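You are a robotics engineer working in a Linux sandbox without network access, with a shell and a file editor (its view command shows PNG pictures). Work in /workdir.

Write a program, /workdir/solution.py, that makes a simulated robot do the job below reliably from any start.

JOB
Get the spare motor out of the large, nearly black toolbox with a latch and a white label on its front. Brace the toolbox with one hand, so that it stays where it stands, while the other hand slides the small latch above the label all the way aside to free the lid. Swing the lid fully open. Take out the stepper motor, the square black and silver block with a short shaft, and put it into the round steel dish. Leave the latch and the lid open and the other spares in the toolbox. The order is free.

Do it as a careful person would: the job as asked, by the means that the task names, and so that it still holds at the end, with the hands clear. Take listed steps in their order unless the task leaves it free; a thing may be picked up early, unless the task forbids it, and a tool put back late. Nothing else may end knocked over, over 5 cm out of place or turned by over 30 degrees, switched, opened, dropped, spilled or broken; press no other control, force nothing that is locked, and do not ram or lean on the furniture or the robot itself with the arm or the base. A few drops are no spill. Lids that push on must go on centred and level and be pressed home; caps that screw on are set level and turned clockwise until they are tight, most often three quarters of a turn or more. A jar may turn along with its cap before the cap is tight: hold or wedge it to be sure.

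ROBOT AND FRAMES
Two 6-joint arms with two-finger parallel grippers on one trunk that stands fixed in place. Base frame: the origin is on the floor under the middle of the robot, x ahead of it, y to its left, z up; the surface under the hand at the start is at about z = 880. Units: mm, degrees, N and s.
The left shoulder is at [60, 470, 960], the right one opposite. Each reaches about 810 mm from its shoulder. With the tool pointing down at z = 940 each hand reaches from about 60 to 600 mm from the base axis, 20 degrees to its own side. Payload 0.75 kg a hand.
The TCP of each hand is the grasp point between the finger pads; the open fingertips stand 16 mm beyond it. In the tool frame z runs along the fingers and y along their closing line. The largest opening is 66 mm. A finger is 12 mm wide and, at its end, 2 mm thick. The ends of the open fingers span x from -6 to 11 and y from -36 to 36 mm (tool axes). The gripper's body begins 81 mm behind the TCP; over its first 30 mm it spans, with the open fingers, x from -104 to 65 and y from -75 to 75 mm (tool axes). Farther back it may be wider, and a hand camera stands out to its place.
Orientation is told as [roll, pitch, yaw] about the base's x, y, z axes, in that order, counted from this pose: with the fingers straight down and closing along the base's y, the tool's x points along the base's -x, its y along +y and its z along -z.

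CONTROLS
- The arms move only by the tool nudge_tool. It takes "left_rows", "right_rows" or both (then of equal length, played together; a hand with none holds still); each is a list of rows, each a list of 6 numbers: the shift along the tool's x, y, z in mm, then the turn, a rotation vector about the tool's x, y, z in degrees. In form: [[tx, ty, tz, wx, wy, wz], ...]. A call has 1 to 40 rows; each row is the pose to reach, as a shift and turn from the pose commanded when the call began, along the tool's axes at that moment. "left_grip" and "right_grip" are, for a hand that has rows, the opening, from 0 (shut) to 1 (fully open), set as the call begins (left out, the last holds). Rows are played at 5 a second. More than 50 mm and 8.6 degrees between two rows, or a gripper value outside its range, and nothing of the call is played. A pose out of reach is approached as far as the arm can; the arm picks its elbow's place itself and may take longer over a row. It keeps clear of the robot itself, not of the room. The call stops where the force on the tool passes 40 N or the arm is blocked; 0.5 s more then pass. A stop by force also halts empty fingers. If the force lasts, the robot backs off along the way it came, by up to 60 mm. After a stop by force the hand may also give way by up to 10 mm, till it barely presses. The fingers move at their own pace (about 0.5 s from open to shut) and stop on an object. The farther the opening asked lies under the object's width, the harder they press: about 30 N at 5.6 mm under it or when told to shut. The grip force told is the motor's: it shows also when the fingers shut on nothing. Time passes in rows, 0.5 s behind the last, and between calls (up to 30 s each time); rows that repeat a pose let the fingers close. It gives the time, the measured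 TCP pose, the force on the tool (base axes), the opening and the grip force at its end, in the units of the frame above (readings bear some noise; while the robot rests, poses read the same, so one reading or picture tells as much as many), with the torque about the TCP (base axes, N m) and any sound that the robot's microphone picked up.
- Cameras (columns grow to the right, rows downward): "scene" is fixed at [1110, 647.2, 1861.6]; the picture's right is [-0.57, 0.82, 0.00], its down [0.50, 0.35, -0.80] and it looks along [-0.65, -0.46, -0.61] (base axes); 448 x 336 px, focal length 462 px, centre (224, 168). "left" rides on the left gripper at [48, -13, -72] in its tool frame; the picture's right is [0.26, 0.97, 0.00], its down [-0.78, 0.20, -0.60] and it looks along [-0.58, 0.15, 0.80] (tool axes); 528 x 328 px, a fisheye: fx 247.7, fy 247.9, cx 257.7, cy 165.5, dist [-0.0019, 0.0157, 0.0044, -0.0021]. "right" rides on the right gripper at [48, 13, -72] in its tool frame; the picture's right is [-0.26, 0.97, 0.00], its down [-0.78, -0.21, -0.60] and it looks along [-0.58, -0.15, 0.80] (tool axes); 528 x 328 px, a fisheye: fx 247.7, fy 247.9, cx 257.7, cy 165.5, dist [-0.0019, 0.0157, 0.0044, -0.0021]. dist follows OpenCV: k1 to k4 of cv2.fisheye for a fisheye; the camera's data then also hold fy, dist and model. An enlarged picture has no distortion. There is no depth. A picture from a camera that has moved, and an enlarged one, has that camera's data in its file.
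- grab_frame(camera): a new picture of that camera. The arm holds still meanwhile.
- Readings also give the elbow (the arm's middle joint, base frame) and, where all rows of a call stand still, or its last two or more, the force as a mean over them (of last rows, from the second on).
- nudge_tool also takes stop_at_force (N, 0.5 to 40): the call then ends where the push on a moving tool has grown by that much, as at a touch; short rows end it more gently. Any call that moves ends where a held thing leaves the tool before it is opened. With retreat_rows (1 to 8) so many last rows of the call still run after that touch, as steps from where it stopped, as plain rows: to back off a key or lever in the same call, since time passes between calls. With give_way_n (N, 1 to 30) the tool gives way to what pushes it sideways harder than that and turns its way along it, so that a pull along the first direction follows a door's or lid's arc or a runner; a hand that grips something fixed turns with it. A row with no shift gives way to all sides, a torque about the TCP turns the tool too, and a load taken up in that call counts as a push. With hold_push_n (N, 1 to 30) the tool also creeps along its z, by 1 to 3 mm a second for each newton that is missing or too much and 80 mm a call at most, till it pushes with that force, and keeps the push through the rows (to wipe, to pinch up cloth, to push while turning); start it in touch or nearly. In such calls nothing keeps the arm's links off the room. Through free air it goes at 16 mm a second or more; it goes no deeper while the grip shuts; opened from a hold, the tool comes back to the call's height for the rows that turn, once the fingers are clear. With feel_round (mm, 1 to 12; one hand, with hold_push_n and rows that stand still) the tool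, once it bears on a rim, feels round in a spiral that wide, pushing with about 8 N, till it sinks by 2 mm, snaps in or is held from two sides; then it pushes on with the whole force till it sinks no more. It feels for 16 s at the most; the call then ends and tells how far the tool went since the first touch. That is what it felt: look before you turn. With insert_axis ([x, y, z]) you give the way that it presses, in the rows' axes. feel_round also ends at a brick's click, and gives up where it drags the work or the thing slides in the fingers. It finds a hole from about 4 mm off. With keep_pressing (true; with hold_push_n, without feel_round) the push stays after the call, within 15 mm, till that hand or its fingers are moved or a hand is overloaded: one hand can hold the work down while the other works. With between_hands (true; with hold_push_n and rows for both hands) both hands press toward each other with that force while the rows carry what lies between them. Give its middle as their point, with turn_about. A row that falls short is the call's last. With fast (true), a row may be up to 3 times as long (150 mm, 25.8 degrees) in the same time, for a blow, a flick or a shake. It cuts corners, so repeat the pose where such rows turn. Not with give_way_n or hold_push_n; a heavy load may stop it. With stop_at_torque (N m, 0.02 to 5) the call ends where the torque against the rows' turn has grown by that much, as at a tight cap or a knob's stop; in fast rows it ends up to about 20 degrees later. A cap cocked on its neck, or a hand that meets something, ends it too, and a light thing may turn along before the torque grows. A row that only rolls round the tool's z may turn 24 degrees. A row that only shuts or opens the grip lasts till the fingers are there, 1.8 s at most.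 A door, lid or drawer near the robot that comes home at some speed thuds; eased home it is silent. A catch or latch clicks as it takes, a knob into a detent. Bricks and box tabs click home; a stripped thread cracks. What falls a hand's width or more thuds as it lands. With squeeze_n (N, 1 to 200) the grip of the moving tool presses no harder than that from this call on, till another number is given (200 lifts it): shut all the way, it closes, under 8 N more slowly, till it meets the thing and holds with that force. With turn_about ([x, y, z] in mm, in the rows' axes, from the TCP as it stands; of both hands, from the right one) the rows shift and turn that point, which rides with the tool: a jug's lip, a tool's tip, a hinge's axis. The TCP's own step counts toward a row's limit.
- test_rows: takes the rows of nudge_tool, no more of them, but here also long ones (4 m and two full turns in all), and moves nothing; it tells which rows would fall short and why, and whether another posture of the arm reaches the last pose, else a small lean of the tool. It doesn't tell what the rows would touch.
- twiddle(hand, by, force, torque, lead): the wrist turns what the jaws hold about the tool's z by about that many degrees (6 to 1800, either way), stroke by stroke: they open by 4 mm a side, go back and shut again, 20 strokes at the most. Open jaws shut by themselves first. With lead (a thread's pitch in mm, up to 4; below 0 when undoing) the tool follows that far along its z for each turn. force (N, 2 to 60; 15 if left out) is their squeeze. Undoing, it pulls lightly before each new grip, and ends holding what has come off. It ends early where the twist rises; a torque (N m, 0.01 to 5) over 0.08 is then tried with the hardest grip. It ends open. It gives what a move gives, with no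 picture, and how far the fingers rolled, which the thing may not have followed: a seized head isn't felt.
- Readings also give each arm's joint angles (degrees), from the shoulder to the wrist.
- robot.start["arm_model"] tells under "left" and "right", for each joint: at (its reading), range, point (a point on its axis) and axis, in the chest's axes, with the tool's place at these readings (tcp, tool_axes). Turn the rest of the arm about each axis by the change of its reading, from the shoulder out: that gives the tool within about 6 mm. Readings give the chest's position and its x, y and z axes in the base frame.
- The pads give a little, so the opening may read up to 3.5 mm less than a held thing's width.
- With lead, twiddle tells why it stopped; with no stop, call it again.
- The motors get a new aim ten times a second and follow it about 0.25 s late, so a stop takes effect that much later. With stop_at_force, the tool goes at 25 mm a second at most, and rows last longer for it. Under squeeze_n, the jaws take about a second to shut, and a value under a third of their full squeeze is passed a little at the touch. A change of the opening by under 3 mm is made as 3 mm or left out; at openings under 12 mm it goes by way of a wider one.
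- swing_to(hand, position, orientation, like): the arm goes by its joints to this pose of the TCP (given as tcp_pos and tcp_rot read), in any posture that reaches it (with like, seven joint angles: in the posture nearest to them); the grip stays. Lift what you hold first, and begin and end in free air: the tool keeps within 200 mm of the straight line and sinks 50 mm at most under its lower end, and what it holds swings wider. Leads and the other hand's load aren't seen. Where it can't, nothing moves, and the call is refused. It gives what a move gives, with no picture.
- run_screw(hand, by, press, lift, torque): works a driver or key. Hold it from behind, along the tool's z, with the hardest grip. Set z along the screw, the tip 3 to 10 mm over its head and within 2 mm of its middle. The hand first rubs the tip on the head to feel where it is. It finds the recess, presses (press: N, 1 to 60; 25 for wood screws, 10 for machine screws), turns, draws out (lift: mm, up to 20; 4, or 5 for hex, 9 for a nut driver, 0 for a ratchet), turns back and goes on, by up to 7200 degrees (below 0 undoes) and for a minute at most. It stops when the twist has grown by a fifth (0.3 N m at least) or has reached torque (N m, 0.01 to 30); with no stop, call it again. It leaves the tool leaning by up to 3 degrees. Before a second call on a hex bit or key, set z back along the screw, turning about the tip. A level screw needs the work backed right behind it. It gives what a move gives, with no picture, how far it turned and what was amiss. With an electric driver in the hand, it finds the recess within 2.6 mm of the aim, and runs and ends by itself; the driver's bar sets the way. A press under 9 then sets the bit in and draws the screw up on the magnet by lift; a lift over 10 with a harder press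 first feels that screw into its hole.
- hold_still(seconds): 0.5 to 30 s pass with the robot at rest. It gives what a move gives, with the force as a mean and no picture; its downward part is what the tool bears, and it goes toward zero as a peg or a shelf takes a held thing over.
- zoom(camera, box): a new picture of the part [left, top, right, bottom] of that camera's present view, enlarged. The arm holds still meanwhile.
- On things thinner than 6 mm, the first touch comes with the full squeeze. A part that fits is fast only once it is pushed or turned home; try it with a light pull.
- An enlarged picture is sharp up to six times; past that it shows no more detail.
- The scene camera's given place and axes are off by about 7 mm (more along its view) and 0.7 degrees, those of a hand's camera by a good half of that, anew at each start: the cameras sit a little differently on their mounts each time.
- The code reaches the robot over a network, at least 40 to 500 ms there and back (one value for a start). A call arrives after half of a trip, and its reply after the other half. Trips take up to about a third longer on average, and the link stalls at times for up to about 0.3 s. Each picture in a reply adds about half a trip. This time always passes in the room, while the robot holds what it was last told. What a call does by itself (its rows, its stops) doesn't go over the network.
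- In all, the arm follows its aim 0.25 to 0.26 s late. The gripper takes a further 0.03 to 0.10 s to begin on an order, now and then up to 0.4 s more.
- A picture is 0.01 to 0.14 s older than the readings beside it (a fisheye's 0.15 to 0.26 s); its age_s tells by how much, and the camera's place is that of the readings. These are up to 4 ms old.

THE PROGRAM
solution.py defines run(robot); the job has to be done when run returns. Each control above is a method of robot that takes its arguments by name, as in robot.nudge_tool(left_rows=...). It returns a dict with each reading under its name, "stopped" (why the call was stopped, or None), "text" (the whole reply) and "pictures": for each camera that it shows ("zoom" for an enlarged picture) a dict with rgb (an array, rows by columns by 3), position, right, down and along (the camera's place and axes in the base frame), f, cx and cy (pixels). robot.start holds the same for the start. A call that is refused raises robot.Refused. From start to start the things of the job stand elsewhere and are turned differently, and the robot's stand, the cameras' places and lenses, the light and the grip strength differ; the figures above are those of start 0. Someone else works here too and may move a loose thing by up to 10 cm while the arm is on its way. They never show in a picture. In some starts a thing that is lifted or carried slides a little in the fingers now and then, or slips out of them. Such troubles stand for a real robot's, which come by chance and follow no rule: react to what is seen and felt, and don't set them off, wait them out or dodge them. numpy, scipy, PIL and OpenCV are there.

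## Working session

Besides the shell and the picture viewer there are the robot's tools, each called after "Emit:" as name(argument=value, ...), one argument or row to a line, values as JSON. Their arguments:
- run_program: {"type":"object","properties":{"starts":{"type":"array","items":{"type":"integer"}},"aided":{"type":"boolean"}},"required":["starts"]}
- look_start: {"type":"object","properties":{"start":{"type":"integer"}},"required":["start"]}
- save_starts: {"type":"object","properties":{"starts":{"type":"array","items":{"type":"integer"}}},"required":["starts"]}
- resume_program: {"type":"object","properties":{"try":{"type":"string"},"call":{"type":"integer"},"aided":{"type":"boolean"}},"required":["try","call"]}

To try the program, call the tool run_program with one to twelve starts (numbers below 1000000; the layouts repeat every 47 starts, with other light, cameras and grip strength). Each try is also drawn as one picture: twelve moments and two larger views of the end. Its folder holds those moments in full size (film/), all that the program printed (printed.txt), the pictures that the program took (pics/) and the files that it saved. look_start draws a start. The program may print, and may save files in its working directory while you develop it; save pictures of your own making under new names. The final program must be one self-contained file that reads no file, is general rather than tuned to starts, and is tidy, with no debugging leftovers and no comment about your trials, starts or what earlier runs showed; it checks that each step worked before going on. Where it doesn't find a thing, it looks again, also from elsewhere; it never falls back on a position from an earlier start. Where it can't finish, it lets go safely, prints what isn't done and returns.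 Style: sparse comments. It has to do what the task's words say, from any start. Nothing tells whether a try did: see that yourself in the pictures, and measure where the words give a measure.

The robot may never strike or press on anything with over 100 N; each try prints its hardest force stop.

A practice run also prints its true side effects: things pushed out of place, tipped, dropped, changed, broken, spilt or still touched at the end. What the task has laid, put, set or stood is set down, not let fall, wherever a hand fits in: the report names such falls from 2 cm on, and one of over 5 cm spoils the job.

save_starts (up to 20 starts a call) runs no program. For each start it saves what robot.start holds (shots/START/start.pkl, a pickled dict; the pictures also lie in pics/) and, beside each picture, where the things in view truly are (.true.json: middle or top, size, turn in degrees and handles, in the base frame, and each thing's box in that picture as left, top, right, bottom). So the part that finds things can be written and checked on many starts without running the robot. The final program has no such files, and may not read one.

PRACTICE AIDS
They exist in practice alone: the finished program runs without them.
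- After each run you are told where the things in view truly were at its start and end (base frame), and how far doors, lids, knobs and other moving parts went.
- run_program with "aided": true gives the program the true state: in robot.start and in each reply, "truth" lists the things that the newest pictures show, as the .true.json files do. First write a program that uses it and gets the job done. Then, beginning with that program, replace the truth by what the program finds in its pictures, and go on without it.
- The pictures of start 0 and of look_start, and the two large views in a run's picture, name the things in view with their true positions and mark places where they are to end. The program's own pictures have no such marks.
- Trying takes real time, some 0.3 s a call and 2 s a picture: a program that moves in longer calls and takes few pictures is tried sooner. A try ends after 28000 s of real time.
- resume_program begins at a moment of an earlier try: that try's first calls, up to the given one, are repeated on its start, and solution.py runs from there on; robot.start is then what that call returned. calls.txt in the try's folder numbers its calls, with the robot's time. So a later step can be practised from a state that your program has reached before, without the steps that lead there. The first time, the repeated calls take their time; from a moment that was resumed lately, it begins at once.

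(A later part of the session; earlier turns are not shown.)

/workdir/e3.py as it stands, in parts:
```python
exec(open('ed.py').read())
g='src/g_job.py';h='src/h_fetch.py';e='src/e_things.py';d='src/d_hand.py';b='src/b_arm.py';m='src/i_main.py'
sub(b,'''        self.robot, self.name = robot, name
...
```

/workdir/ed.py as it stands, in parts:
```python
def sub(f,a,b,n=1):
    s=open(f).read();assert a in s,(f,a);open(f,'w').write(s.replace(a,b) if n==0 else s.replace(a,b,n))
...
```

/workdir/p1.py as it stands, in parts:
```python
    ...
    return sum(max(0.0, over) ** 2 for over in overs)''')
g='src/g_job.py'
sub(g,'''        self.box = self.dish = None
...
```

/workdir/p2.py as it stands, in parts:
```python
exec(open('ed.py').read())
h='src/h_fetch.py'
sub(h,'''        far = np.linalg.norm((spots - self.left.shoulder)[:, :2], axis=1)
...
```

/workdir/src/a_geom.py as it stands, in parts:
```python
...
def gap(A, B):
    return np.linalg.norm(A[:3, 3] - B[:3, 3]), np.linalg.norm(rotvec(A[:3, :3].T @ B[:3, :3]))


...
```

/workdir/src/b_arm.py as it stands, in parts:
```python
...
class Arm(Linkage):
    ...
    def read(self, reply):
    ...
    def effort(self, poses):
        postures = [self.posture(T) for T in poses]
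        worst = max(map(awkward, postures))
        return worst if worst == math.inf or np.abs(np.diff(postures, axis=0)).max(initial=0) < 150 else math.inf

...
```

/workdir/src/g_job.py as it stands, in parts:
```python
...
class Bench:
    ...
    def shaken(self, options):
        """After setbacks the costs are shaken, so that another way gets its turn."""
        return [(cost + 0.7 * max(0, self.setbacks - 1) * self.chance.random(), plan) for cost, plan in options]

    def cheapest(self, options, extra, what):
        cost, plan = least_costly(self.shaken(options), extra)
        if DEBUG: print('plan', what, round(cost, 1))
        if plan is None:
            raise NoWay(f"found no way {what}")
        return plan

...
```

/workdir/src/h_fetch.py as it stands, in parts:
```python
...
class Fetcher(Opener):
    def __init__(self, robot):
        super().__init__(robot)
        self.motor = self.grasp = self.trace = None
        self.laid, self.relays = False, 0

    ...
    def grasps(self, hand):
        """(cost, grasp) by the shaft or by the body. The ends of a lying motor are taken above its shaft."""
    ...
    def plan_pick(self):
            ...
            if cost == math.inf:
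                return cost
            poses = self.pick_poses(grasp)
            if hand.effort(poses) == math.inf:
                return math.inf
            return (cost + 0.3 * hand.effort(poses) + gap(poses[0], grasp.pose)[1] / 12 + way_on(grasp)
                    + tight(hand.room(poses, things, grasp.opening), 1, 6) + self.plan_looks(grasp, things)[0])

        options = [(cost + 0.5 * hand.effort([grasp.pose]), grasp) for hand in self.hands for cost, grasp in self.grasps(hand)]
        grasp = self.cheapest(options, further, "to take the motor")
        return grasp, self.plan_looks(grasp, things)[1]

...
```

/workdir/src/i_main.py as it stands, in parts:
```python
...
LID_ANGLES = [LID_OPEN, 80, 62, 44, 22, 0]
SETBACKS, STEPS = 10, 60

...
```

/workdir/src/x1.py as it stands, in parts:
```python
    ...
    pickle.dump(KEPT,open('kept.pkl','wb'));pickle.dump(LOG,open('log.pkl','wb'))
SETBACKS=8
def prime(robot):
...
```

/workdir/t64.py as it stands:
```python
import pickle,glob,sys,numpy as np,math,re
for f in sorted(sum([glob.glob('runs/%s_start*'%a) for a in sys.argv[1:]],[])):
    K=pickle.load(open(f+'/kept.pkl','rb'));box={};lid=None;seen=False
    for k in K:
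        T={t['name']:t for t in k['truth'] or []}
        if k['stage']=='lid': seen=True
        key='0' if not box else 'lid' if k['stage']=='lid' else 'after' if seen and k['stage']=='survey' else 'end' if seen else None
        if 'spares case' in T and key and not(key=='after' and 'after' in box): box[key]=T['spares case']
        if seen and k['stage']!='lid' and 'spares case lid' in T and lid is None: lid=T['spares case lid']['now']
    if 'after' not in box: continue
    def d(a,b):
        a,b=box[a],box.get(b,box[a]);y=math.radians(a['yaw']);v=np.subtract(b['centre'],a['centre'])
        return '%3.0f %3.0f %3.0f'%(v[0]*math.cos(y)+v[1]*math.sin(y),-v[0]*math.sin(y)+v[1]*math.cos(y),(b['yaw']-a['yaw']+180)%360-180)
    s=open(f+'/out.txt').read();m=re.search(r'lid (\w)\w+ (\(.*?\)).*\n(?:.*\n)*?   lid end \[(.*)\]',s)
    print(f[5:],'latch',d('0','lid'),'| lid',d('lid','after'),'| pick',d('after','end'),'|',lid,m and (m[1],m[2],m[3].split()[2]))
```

Emit:
run_program(
  starts=[482,483,484,485,486,487,488,489,490,491,492,493],
  aided=true,
)

```text
start 482: the program ran to its end; ended at 261 s after 129 calls; force stops 0; side effects: none; picture: runs/046_start482/film.png
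truly, at the start (base frame, mm): spares case middle [351.0, -22.0, 924.0], turned -87.0 degrees; spares case latch middle [280.0, -26.0, 965.0], slid to 0.0 (shut 0.0, open 26.0); spares case lid middle [353.0, -22.0, 977.0], turned to -0.0 degrees (shut 0.0, open 96.0); steel parts dish middle [356.0, 328.0, 901.0], turned 97.0 degrees; frame corner middle [534.0, 300.0, 889.0], turned -90.0 degrees
truly, at the end (base frame, mm): spares case middle [353.0, -23.0, 924.0], turned -87.0 degrees; spares case latch middle [283.0, -52.0, 965.0], slid to 26.0 (shut 0.0, open 26.0); spares case lid middle [438.0, -19.0, 1034.0], turned to 96.0 degrees (shut 0.0, open 96.0); stepper motor middle [355.0, 329.0, 923.0], turned -20.0 degrees; steel parts dish middle [356.0, 328.0, 901.0], turned 97.0 degrees; frame corner screw middle [503.0, 322.0, 902.0], turned to 0.0 degrees (shut 0.0, open 1440.0); frame corner middle [534.0, 300.0, 889.0], turned -90.0 degrees; glass wash jar middle [590.0, 470.0, 925.0], turned -90.0 degrees; wire brush middle [590.0, 690.0, 900.0], turned -87.0 degrees
truly, parts that move: spares case latch slides from 0 (shut) to 26 (open) mm: 0 at the start, 0 to 26 on the way, 26 at the end; spares case lid turns from 0 (shut) to 96 (open) degrees: -0 at the start, -0 to 96 on the way, 96 at the end; frame corner screw turns from 0 (shut) to 1440 (open) degrees: 0 at the start, 0 to 0 on the way, 0 at the end; filament dryer dial turns from 0 (shut) to 180 (open) degrees: 0 at the start, 0 to 0 on the way, 0 at the end
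Done: the toolbox is open and the motor is in the dish.

start 483: the program ran to its end; ended at 366 s after 195 calls; force stops 0; side effects: none; picture: runs/046_start483/film.png
truly, at the start (base frame, mm): spares case middle [445.0, -142.0, 924.0], turned -65.0 degrees; spares case latch middle [380.0, -171.0, 965.0], slid to 0.0 (shut 0.0, open 26.0); spares case lid middle [447.0, -140.0, 977.0], turned to -0.0 degrees (shut 0.0, open 96.0); steel parts dish middle [336.0, 173.0, 901.0], turned -147.0 degrees; glass wash jar middle [540.0, 520.0, 925.0], turned -90.0 degrees; frame corner screw middle [520.0, 229.0, 902.0], turned to 0.0 degrees (shut 0.0, open 1440.0); wire brush middle [540.0, 740.0, 900.0], turned -87.0 degrees; frame corner middle [551.0, 207.0, 889.0], turned -90.0 degrees
truly, at the end (base frame, mm): spares case middle [447.0, -140.0, 924.0], turned -66.0 degrees; spares case latch middle [393.0, -193.0, 965.0], slid to 26.0 (shut 0.0, open 26.0); spares case lid middle [525.0, -105.0, 1034.0], turned to 96.0 degrees (shut 0.0, open 96.0); stepper motor middle [339.0, 175.0, 923.0], turned -44.0 degrees; steel parts dish middle [336.0, 173.0, 901.0], turned -147.0 degrees; glass wash jar middle [540.0, 520.0, 925.0], turned -90.0 degrees; wire brush middle [540.0, 740.0, 900.0], turned -87.0 degrees; frame corner middle [551.0, 207.0, 889.0], turned -90.0 degrees
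truly, parts that move: spares case latch slides from 0 (shut) to 26 (open) mm: 0 at the start, 0 to 26 on the way, 26 at the end; spares case lid turns from 0 (shut) to 96 (open) degrees: -0 at the start, -0 to 96 on the way, 96 at the end; frame corner screw turns from 0 (shut) to 1440 (open) degrees: 0 at the start, 0 to 0 on the way, 0 at the end; printer door turns from 0 (shut) to 100 (open) degrees: 57.1 at the start, 57.1 to 57.1 on the way, 57.1 at the end; side camera turns from -40 (shut) to 40 (open) degrees: -0 at the start, -0 to -0 on the way, -0 at the end
Setback: stopped in row 5 (right hand): the held thing left |Done: the toolbox is open and the motor is in the dish.

start 484: the program ran to its end; ended at 731 s after 328 calls; force stops 0; side effects: none; picture: runs/046_start484/film.png
truly, at the start (base frame, mm): spares case middle [491.0, -96.0, 924.0], turned -68.0 degrees; spares case latch middle [425.0, -122.0, 965.0], slid to 0.0 (shut 0.0, open 26.0); spares case lid middle [493.0, -95.0, 977.0], turned to -0.0 degrees (shut 0.0, open 96.0); steel parts dish middle [449.0, 249.0, 901.0], turned -133.0 degrees; glass wash jar middle [540.0, 520.0, 925.0], turned -90.0 degrees; wire brush middle [540.0, 740.0, 900.0], turned -87.0 degrees; frame corner middle [648.0, 350.0, 889.0], turned -90.0 degrees
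truly, at the end (base frame, mm): spares case middle [495.0, -92.0, 924.0], turned -68.0 degrees; spares case latch middle [439.0, -143.0, 965.0], slid to 26.0 (shut 0.0, open 26.0); spares case lid middle [574.0, -59.0, 1034.0], turned to 96.0 degrees (shut 0.0, open 96.0); stepper motor middle [451.0, 246.0, 923.0], turned -63.0 degrees; steel parts dish middle [449.0, 249.0, 901.0], turned -133.0 degrees; glass wash jar middle [540.0, 520.0, 925.0], turned -90.0 degrees; wire brush middle [540.0, 740.0, 900.0], turned -87.0 degrees; frame corner middle [648.0, 350.0, 889.0], turned -90.0 degrees; empty spool middle [655.0, 585.0, 903.0], turned -82.0 degrees
truly, parts that move: spares case latch slides from 0 (shut) to 26 (open) mm: 0 at the start, 0 to 26 on the way, 26 at the end; spares case lid turns from 0 (shut) to 96 (open) degrees: -0 at the start, -0 to 96 on the way, 96 at the end; frame corner screw turns from 0 (shut) to 1440 (open) degrees: -0 at the start, -0 to -0 on the way, -0 at the end; printer door turns from 0 (shut) to 100 (open) degrees: 57.1 at the start, 57.1 to 57.1 on the way, 57.1 at the end; printer menu dial turns from 0 (shut) to 240 (open) degrees: 0 at the start, 0 to 0 on the way, 0 at the end; side camera turns from -40 (shut) to 40 (open) degrees: -0 at the start, -0 to -0 on the way, -0 at the end; filament dryer dial turns from 0 (shut) to 180 (open) degrees: 0 at the start, 0 to 0 on the way, 0 at the end; filament dryer lid turns from 0 (shut) to 105 (open) degrees: -0 at the start, -0 to -0 on the way, -0 at the end
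Setback: stopped in row 8 (right hand): the held thing left |Setback: stopped in row 6 (right hand): the held thing left |Setback: the motor is not where it was|Setback: the motor is not where it was|Setback: the motor is not where it was|Setback: the motor is not where it was|Setback: stopped in row 4 (left hand): the held thing left t|Done: the toolbox is open and the motor is in the dish.

start 485: the program ran to its end; ended at 239 s after 142 calls; force stops 1, the hardest at 40 N; side effects: none; picture: runs/046_start485/film.png
truly, at the start (base frame, mm): spares case middle [384.0, -85.0, 924.0], turned -114.0 degrees; spares case latch middle [320.0, -56.0, 965.0], slid to 0.0 (shut 0.0, open 26.0); spares case lid middle [387.0, -86.0, 977.0], turned to -0.0 degrees (shut 0.0, open 96.0); steel parts dish middle [373.0, 180.0, 901.0], turned -114.0 degrees; glass wash jar middle [540.0, 420.0, 925.0], turned -90.0 degrees; wire brush middle [540.0, 640.0, 900.0], turned -87.0 degrees; frame corner middle [551.0, 304.0, 889.0], turned -90.0 degrees; empty spool middle [655.0, 485.0, 903.0], turned -82.0 degrees
truly, at the end (base frame, mm): spares case middle [385.0, -93.0, 924.0], turned -111.0 degrees; spares case latch middle [310.0, -91.0, 965.0], slid to 26.0 (shut 0.0, open 26.0); spares case lid middle [465.0, -124.0, 1034.0], turned to 96.0 degrees (shut 0.0, open 96.0); stepper motor middle [373.0, 181.0, 923.0], turned -112.0 degrees; steel parts dish middle [373.0, 180.0, 901.0], turned -114.0 degrees; glass wash jar middle [540.0, 420.0, 925.0], turned -90.0 degrees; frame corner screw middle [520.0, 326.0, 902.0], turned to -0.0 degrees (shut 0.0, open 1440.0); wire brush middle [540.0, 640.0, 900.0], turned -87.0 degrees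; frame corner middle [551.0, 304.0, 889.0], turned -90.0 degrees; empty spool middle [655.0, 485.0, 903.0], turned -82.0 degrees
truly, parts that move: spares case latch slides from 0 (shut) to 26 (open) mm: 0 at the start, 0 to 26 on the way, 26 at the end; spares case lid turns from 0 (shut) to 96 (open) degrees: -0 at the start, -0 to 96 on the way, 96 at the end; frame corner screw turns from 0 (shut) to 1440 (open) degrees: -0 at the start, -0 to -0 on the way, -0 at the end; filament dryer dial turns from 0 (shut) to 180 (open) degrees: 0 at the start, 0 to 0 on the way, 0 at the end
Done: the toolbox is open and the motor is in the dish.

start 486: the program ran to its end; ended at 310 s after 154 calls; force stops 0; side effects: none; picture: runs/046_start486/film.png
truly, at the start (base frame, mm): spares case middle [368.0, -172.0, 924.0], turned -70.0 degrees; spares case latch middle [301.0, -196.0, 965.0], slid to 0.0 (shut 0.0, open 26.0); spares case lid middle [370.0, -171.0, 977.0], turned to -0.0 degrees (shut 0.0, open 96.0); steel parts dish middle [441.0, 141.0, 901.0], turned 77.0 degrees; glass wash jar middle [540.0, 420.0, 925.0], turned -90.0 degrees; wire brush middle [540.0, 640.0, 900.0], turned -87.0 degrees; frame corner screw middle [550.0, 272.0, 902.0], turned to 0.0 degrees (shut 0.0, open 1440.0); frame corner middle [581.0, 250.0, 889.0], turned -90.0 degrees; empty spool middle [655.0, 485.0, 903.0], turned -82.0 degrees
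truly, at the end (base frame, mm): spares case middle [371.0, -171.0, 924.0], turned -71.0 degrees; spares case latch middle [312.0, -218.0, 965.0], slid to 26.0 (shut 0.0, open 26.0); spares case lid middle [452.0, -144.0, 1034.0], turned to 96.0 degrees (shut 0.0, open 96.0); stepper motor middle [440.0, 140.0, 923.0], turned 163.0 degrees; steel parts dish middle [441.0, 141.0, 901.0], turned 77.0 degrees; glass wash jar middle [540.0, 420.0, 925.0], turned -90.0 degrees; wire brush middle [540.0, 640.0, 900.0], turned -87.0 degrees; frame corner screw middle [550.0, 272.0, 902.0], turned to 0.0 degrees (shut 0.0, open 1440.0); frame corner middle [581.0, 250.0, 889.0], turned -90.0 degrees; empty spool middle [655.0, 485.0, 903.0], turned -82.0 degrees
truly, parts that move: spares case latch slides from 0 (shut) to 26 (open) mm: 0 at the start, 0 to 26 on the way, 26 at the end; spares case lid turns from 0 (shut) to 96 (open) degrees: -0 at the start, -0 to 96 on the way, 96 at the end; frame corner screw turns from 0 (shut) to 1440 (open) degrees: 0 at the start, 0 to 0 on the way, 0 at the end; filament dryer dial turns from 0 (shut) to 180 (open) degrees: 0 at the start, 0 to 0 on the way, 0 at the end
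Done: the toolbox is open and the motor is in the dish.

start 487: the program ran to its end; ended at 276 s after 152 calls; force stops 0; side effects: none; picture: runs/046_start487/film.png
truly, at the start (base frame, mm): spares case middle [459.0, -31.0, 924.0], turned -145.0 degrees; spares case latch middle [418.0, 27.0, 965.0], slid to 0.0 (shut 0.0, open 26.0); spares case lid middle [461.0, -33.0, 977.0], turned to -0.0 degrees (shut 0.0, open 96.0); steel parts dish middle [389.0, 240.0, 901.0], turned -45.0 degrees; glass wash jar middle [540.0, 520.0, 925.0], turned -90.0 degrees; frame corner middle [551.0, 254.0, 889.0], turned -90.0 degrees; wire brush middle [540.0, 740.0, 900.0], turned -87.0 degrees
truly, at the end (base frame, mm): spares case middle [460.0, -31.0, 924.0], turned -145.0 degrees; spares case latch middle [398.0, 12.0, 965.0], slid to 26.0 (shut 0.0, open 26.0); spares case lid middle [510.0, -101.0, 1034.0], turned to 96.0 degrees (shut 0.0, open 96.0); stepper motor middle [387.0, 239.0, 923.0], turned -38.0 degrees; steel parts dish middle [389.0, 240.0, 901.0], turned -45.0 degrees; glass wash jar middle [540.0, 520.0, 925.0], turned -90.0 degrees; frame corner screw middle [520.0, 276.0, 902.0], turned to -0.0 degrees (shut 0.0, open 1440.0); frame corner middle [551.0, 254.0, 889.0], turned -90.0 degrees; wire brush middle [540.0, 740.0, 900.0], turned -87.0 degrees
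truly, parts that move: spares case latch slides from 0 (shut) to 26 (open) mm: 0 at the start, 0 to 26 on the way, 26 at the end; spares case lid turns from 0 (shut) to 96 (open) degrees: -0 at the start, -0 to 96 on the way, 96 at the end; frame corner screw turns from 0 (shut) to 1440 (open) degrees: -0 at the start, -0 to -0 on the way, -0 at the end; filament dryer dial turns from 0 (shut) to 180 (open) degrees: 0 at the start, 0 to 0 on the way, 0 at the end; left belt tension knob turns from 0 (shut) to 180 (open) degrees: 180 at the start, 180 to 180 on the way, 180 at the end; side camera turns from -40 (shut) to 40 (open) degrees: -0 at the start, -0 to -0 on the way, -0 at the end; printer door turns from 0 (shut) to 100 (open) degrees: 57.1 at the start, 57.1 to 57.1 on the way, 57.1 at the end
Done: the toolbox is open and the motor is in the dish.

start 488: the program ran to its end; ended at 259 s after 168 calls; force stops 2, the hardest at 40 N; side effects: none; picture: runs/046_start488/film.png
truly, at the start (base frame, mm): spares case middle [569.0, -105.0, 924.0], turned -58.0 degrees; spares case lid middle [571.0, -104.0, 977.0], turned to -0.0 degrees (shut 0.0, open 96.0); steel parts dish middle [482.0, 250.0, 901.0], turned 28.0 degrees; glass wash jar middle [540.0, 470.0, 925.0], turned -90.0 degrees; wire brush middle [540.0, 690.0, 900.0], turned -87.0 degrees; empty spool middle [655.0, 535.0, 903.0], turned -82.0 degrees
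truly, at the end (base frame, mm): spares case middle [576.0, -101.0, 924.0], turned -59.0 degrees; spares case lid middle [650.0, -57.0, 1034.0], turned to 96.0 degrees (shut 0.0, open 96.0); stepper motor middle [485.0, 254.0, 923.0], turned -114.0 degrees; steel parts dish middle [482.0, 250.0, 901.0], turned 28.0 degrees; glass wash jar middle [540.0, 470.0, 925.0], turned -90.0 degrees; wire brush middle [540.0, 690.0, 900.0], turned -87.0 degrees; empty spool middle [655.0, 535.0, 903.0], turned -82.0 degrees
truly, parts that move: spares case lid turns from 0 (shut) to 96 (open) degrees: -0 at the start, -0 to 96 on the way, 96 at the end; spares case latch slides from 0 (shut) to 26 (open) mm: 0 at the start, 0 to 26 on the way, 26 at the end; frame corner screw turns from 0 (shut) to 1440 (open) degrees: -0 at the start, -0 to -0 on the way, -0 at the end; printer door turns from 0 (shut) to 100 (open) degrees: 57.1 at the start, 57.1 to 57.1 on the way, 57.1 at the end; printer menu dial turns from 0 (shut) to 240 (open) degrees: 0 at the start, 0 to 0 on the way, 0 at the end; left belt tension knob turns from 0 (shut) to 180 (open) degrees: 180 at the start, 180 to 180 on the way, 180 at the end; side camera turns from -40 (shut) to 40 (open) degrees: -0 at the start, -0 to -0 on the way, -0 at the end; filament dryer dial turns from 0 (shut) to 180 (open) degrees: 0 at the start, 0 to 0 on the way, 0 at the end
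Done: the toolbox is open and the motor is in the dish.

start 489: the program ran to its end; ended at 302 s after 174 calls; force stops 0; side effects: none; picture: runs/046_start489/film.png
truly, at the start (base frame, mm): spares case middle [339.0, -119.0, 924.0], turned -134.0 degrees; spares case latch middle [288.0, -70.0, 965.0], slid to 0.0 (shut 0.0, open 26.0); spares case lid middle [341.0, -121.0, 977.0], turned to -0.0 degrees (shut 0.0, open 96.0); steel parts dish middle [450.0, 137.0, 901.0], turned 65.0 degrees; glass wash jar middle [540.0, 570.0, 925.0], turned -90.0 degrees; frame corner middle [551.0, 328.0, 889.0], turned -90.0 degrees
truly, at the end (base frame, mm): spares case middle [342.0, -122.0, 924.0], turned -134.0 degrees; spares case latch middle [273.0, -92.0, 965.0], slid to 26.0 (shut 0.0, open 26.0); spares case lid middle [403.0, -182.0, 1034.0], turned to 96.0 degrees (shut 0.0, open 96.0); stepper motor middle [451.0, 135.0, 923.0], turned -135.0 degrees; steel parts dish middle [450.0, 137.0, 901.0], turned 65.0 degrees; glass wash jar middle [540.0, 570.0, 925.0], turned -90.0 degrees; frame corner screw middle [520.0, 350.0, 902.0], turned to -0.0 degrees (shut 0.0, open 1440.0); frame corner middle [551.0, 328.0, 889.0], turned -90.0 degrees
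truly, parts that move: spares case latch slides from 0 (shut) to 26 (open) mm: 0 at the start, 0 to 26 on the way, 26 at the end; spares case lid turns from 0 (shut) to 96 (open) degrees: -0 at the start, -0 to 96 on the way, 96 at the end; frame corner screw turns from 0 (shut) to 1440 (open) degrees: -0 at the start, -0 to -0 on the way, -0 at the end; printer door turns from 0 (shut) to 100 (open) degrees: 57.1 at the start, 57.1 to 57.1 on the way, 57.1 at the end; side camera turns from -40 (shut) to 40 (open) degrees: -0 at the start, -0 to -0 on the way, -0 at the end; filament dryer dial turns from 0 (shut) to 180 (open) degrees: 0 at the start, 0 to 0 on the way, 0 at the end
Done: the toolbox is open and the motor is in the dish.

start 490: the program ran to its end; ended at 225 s after 127 calls; force stops 0; side effects: none; picture: runs/046_start490/film.png
truly, at the start (base frame, mm): spares case middle [371.0, -45.0, 924.0], turned -167.0 degrees; spares case latch middle [354.0, 24.0, 965.0], slid to 0.0 (shut 0.0, open 26.0); spares case lid middle [371.0, -48.0, 977.0], turned to -0.0 degrees (shut 0.0, open 96.0); steel parts dish middle [327.0, 172.0, 901.0], turned -29.0 degrees; glass wash jar middle [540.0, 620.0, 925.0], turned -90.0 degrees; frame corner middle [551.0, 260.0, 889.0], turned -90.0 degrees
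truly, at the end (base frame, mm): spares case middle [371.0, -50.0, 924.0], turned -167.0 degrees; spares case latch middle [330.0, 14.0, 965.0], slid to 26.0 (shut 0.0, open 26.0); spares case lid middle [391.0, -133.0, 1034.0], turned to 96.0 degrees (shut 0.0, open 96.0); stepper motor middle [324.0, 171.0, 923.0], turned 176.0 degrees; steel parts dish middle [327.0, 172.0, 901.0], turned -29.0 degrees; glass wash jar middle [540.0, 620.0, 925.0], turned -90.0 degrees; frame corner screw middle [520.0, 282.0, 902.0], turned to -0.0 degrees (shut 0.0, open 1440.0); frame corner middle [551.0, 260.0, 889.0], turned -90.0 degrees
truly, parts that move: spares case latch slides from 0 (shut) to 26 (open) mm: 0 at the start, 0 to 26 on the way, 26 at the end; spares case lid turns from 0 (shut) to 96 (open) degrees: -0 at the start, -0 to 96 on the way, 96 at the end; frame corner screw turns from 0 (shut) to 1440 (open) degrees: -0 at the start, -0 to -0 on the way, -0 at the end; printer door turns from 0 (shut) to 100 (open) degrees: 57.1 at the start, 57.1 to 57.1 on the way, 57.1 at the end; printer menu dial turns from 0 (shut) to 240 (open) degrees: 0 at the start, 0 to 0 on the way, 0 at the end
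Done: the toolbox is open and the motor is in the dish.

start 491: the program ran to its end; ended at 224 s after 141 calls; force stops 0; side effects: none; picture: runs/046_start491/film.png
truly, at the start (base frame, mm): spares case middle [419.0, -8.0, 924.0], turned 172.0 degrees; spares case latch middle [429.0, 62.0, 965.0], slid to 0.0 (shut 0.0, open 26.0); spares case lid middle [418.0, -11.0, 977.0], turned to -0.0 degrees (shut 0.0, open 96.0); steel parts dish middle [303.0, 271.0, 901.0], turned -139.0 degrees; glass wash jar middle [540.0, 570.0, 925.0], turned -90.0 degrees; frame corner middle [551.0, 257.0, 889.0], turned -90.0 degrees
truly, at the end (base frame, mm): spares case middle [418.0, -13.0, 924.0], turned 173.0 degrees; spares case latch middle [401.0, 61.0, 965.0], slid to 26.0 (shut 0.0, open 26.0); spares case lid middle [407.0, -98.0, 1034.0], turned to 96.0 degrees (shut 0.0, open 96.0); stepper motor middle [308.0, 271.0, 923.0], turned 169.0 degrees; steel parts dish middle [303.0, 271.0, 901.0], turned -139.0 degrees; glass wash jar middle [540.0, 570.0, 925.0], turned -90.0 degrees; frame corner middle [551.0, 257.0, 889.0], turned -90.0 degrees
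truly, parts that move: spares case latch slides from 0 (shut) to 26 (open) mm: 0 at the start, 0 to 26 on the way, 26 at the end; spares case lid turns from 0 (shut) to 96 (open) degrees: -0 at the start, -0 to 96 on the way, 96 at the end; frame corner screw turns from 0 (shut) to 1440 (open) degrees: 0 at the start, 0 to 0 on the way, 0 at the end; filament dryer dial turns from 0 (shut) to 180 (open) degrees: 0 at the start, 0 to 0 on the way, 0 at the end; left belt tension knob turns from 0 (shut) to 180 (open) degrees: 180 at the start, 180 to 180 on the way, 180 at the end; side camera turns from -40 (shut) to 40 (open) degrees: -0 at the start, -0 to -0 on the way, -0 at the end; printer door turns from 0 (shut) to 100 (open) degrees: 57.1 at the start, 57.1 to 57.1 on the way, 57.1 at the end
Done: the toolbox is open and the motor is in the dish.

start 492: the program ran to its end; ended at 254 s after 128 calls; force stops 0; side effects: none; picture: runs/046_start492/film.png
truly, at the start (base frame, mm): spares case middle [446.0, -66.0, 924.0], turned -105.0 degrees; spares case latch middle [378.0, -48.0, 965.0], slid to 0.0 (shut 0.0, open 26.0); spares case lid middle [448.0, -67.0, 977.0], turned to -0.0 degrees (shut 0.0, open 96.0); steel parts dish middle [379.0, 187.0, 901.0], turned -166.0 degrees; glass wash jar middle [590.0, 520.0, 925.0], turned -90.0 degrees; frame corner middle [601.0, 291.0, 889.0], turned -90.0 degrees
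truly, at the end (base frame, mm): spares case middle [452.0, -71.0, 924.0], turned -106.0 degrees; spares case latch middle [376.0, -76.0, 965.0], slid to 26.0 (shut 0.0, open 26.0); spares case lid middle [534.0, -94.0, 1034.0], turned to 96.0 degrees (shut 0.0, open 96.0); stepper motor middle [380.0, 184.0, 923.0], turned -109.0 degrees; steel parts dish middle [379.0, 187.0, 901.0], turned -166.0 degrees; glass wash jar middle [590.0, 520.0, 925.0], turned -90.0 degrees; frame corner middle [601.0, 291.0, 889.0], turned -90.0 degrees
truly, parts that move: spares case latch slides from 0 (shut) to 26 (open) mm: 0 at the start, 0 to 26 on the way, 26 at the end; spares case lid turns from 0 (shut) to 96 (open) degrees: -0 at the start, -0 to 96 on the way, 96 at the end; frame corner screw turns from 0 (shut) to 1440 (open) degrees: -0 at the start, -0 to -0 on the way, -0 at the end; left belt tension knob turns from 0 (shut) to 180 (open) degrees: 180 at the start, 180 to 180 on the way, 180 at the end; side camera turns from -40 (shut) to 40 (open) degrees: -0 at the start, -0 to -0 on the way, -0 at the end
Done: the toolbox is open and the motor is in the dish.

start 493: the program ran to its end; ended at 296 s after 156 calls; force stops 0; side effects: none; picture: runs/046_start493/film.png
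truly, at the start (base frame, mm): spares case middle [442.0, -97.0, 924.0], turned -91.0 degrees; spares case latch middle [371.0, -96.0, 965.0], slid to 0.0 (shut 0.0, open 26.0); spares case lid middle [445.0, -97.0, 977.0], turned to -0.0 degrees (shut 0.0, open 96.0); steel parts dish middle [416.0, 231.0, 901.0], turned 72.0 degrees; glass wash jar middle [540.0, 470.0, 925.0], turned -90.0 degrees; wire brush middle [540.0, 690.0, 900.0], turned -87.0 degrees; frame corner middle [615.0, 300.0, 889.0], turned -90.0 degrees; empty spool middle [655.0, 535.0, 903.0], turned -82.0 degrees
truly, at the end (base frame, mm): spares case middle [444.0, -98.0, 924.0], turned -91.0 degrees; spares case latch middle [373.0, -123.0, 965.0], slid to 26.0 (shut 0.0, open 26.0); spares case lid middle [530.0, -99.0, 1034.0], turned to 96.0 degrees (shut 0.0, open 96.0); stepper motor middle [417.0, 227.0, 923.0], turned -126.0 degrees; steel parts dish middle [416.0, 231.0, 901.0], turned 72.0 degrees; glass wash jar middle [540.0, 470.0, 925.0], turned -90.0 degrees; wire brush middle [540.0, 690.0, 900.0], turned -87.0 degrees; frame corner middle [615.0, 300.0, 889.0], turned -90.0 degrees; empty spool middle [655.0, 535.0, 903.0], turned -82.0 degrees
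truly, parts that move: spares case latch slides from 0 (shut) to 26 (open) mm: 0 at the start, 0 to 26 on the way, 26 at the end; spares case lid turns from 0 (shut) to 96 (open) degrees: -0 at the start, -0 to 96 on the way, 96 at the end; left belt tension knob turns from 0 (shut) to 180 (open) degrees: 180 at the start, 180 to 180 on the way, 180 at the end; side camera turns from -40 (shut) to 40 (open) degrees: -0 at the start, -0 to -0 on the way, -0 at the end; frame corner screw turns from 0 (shut) to 1440 (open) degrees: 0 at the start, 0 to 0 on the way, 0 at the end; filament dryer dial turns from 0 (shut) to 180 (open) degrees: 0 at the start, 0 to 0 on the way, 0 at the end
Done: the toolbox is open and the motor is in the dish.
```

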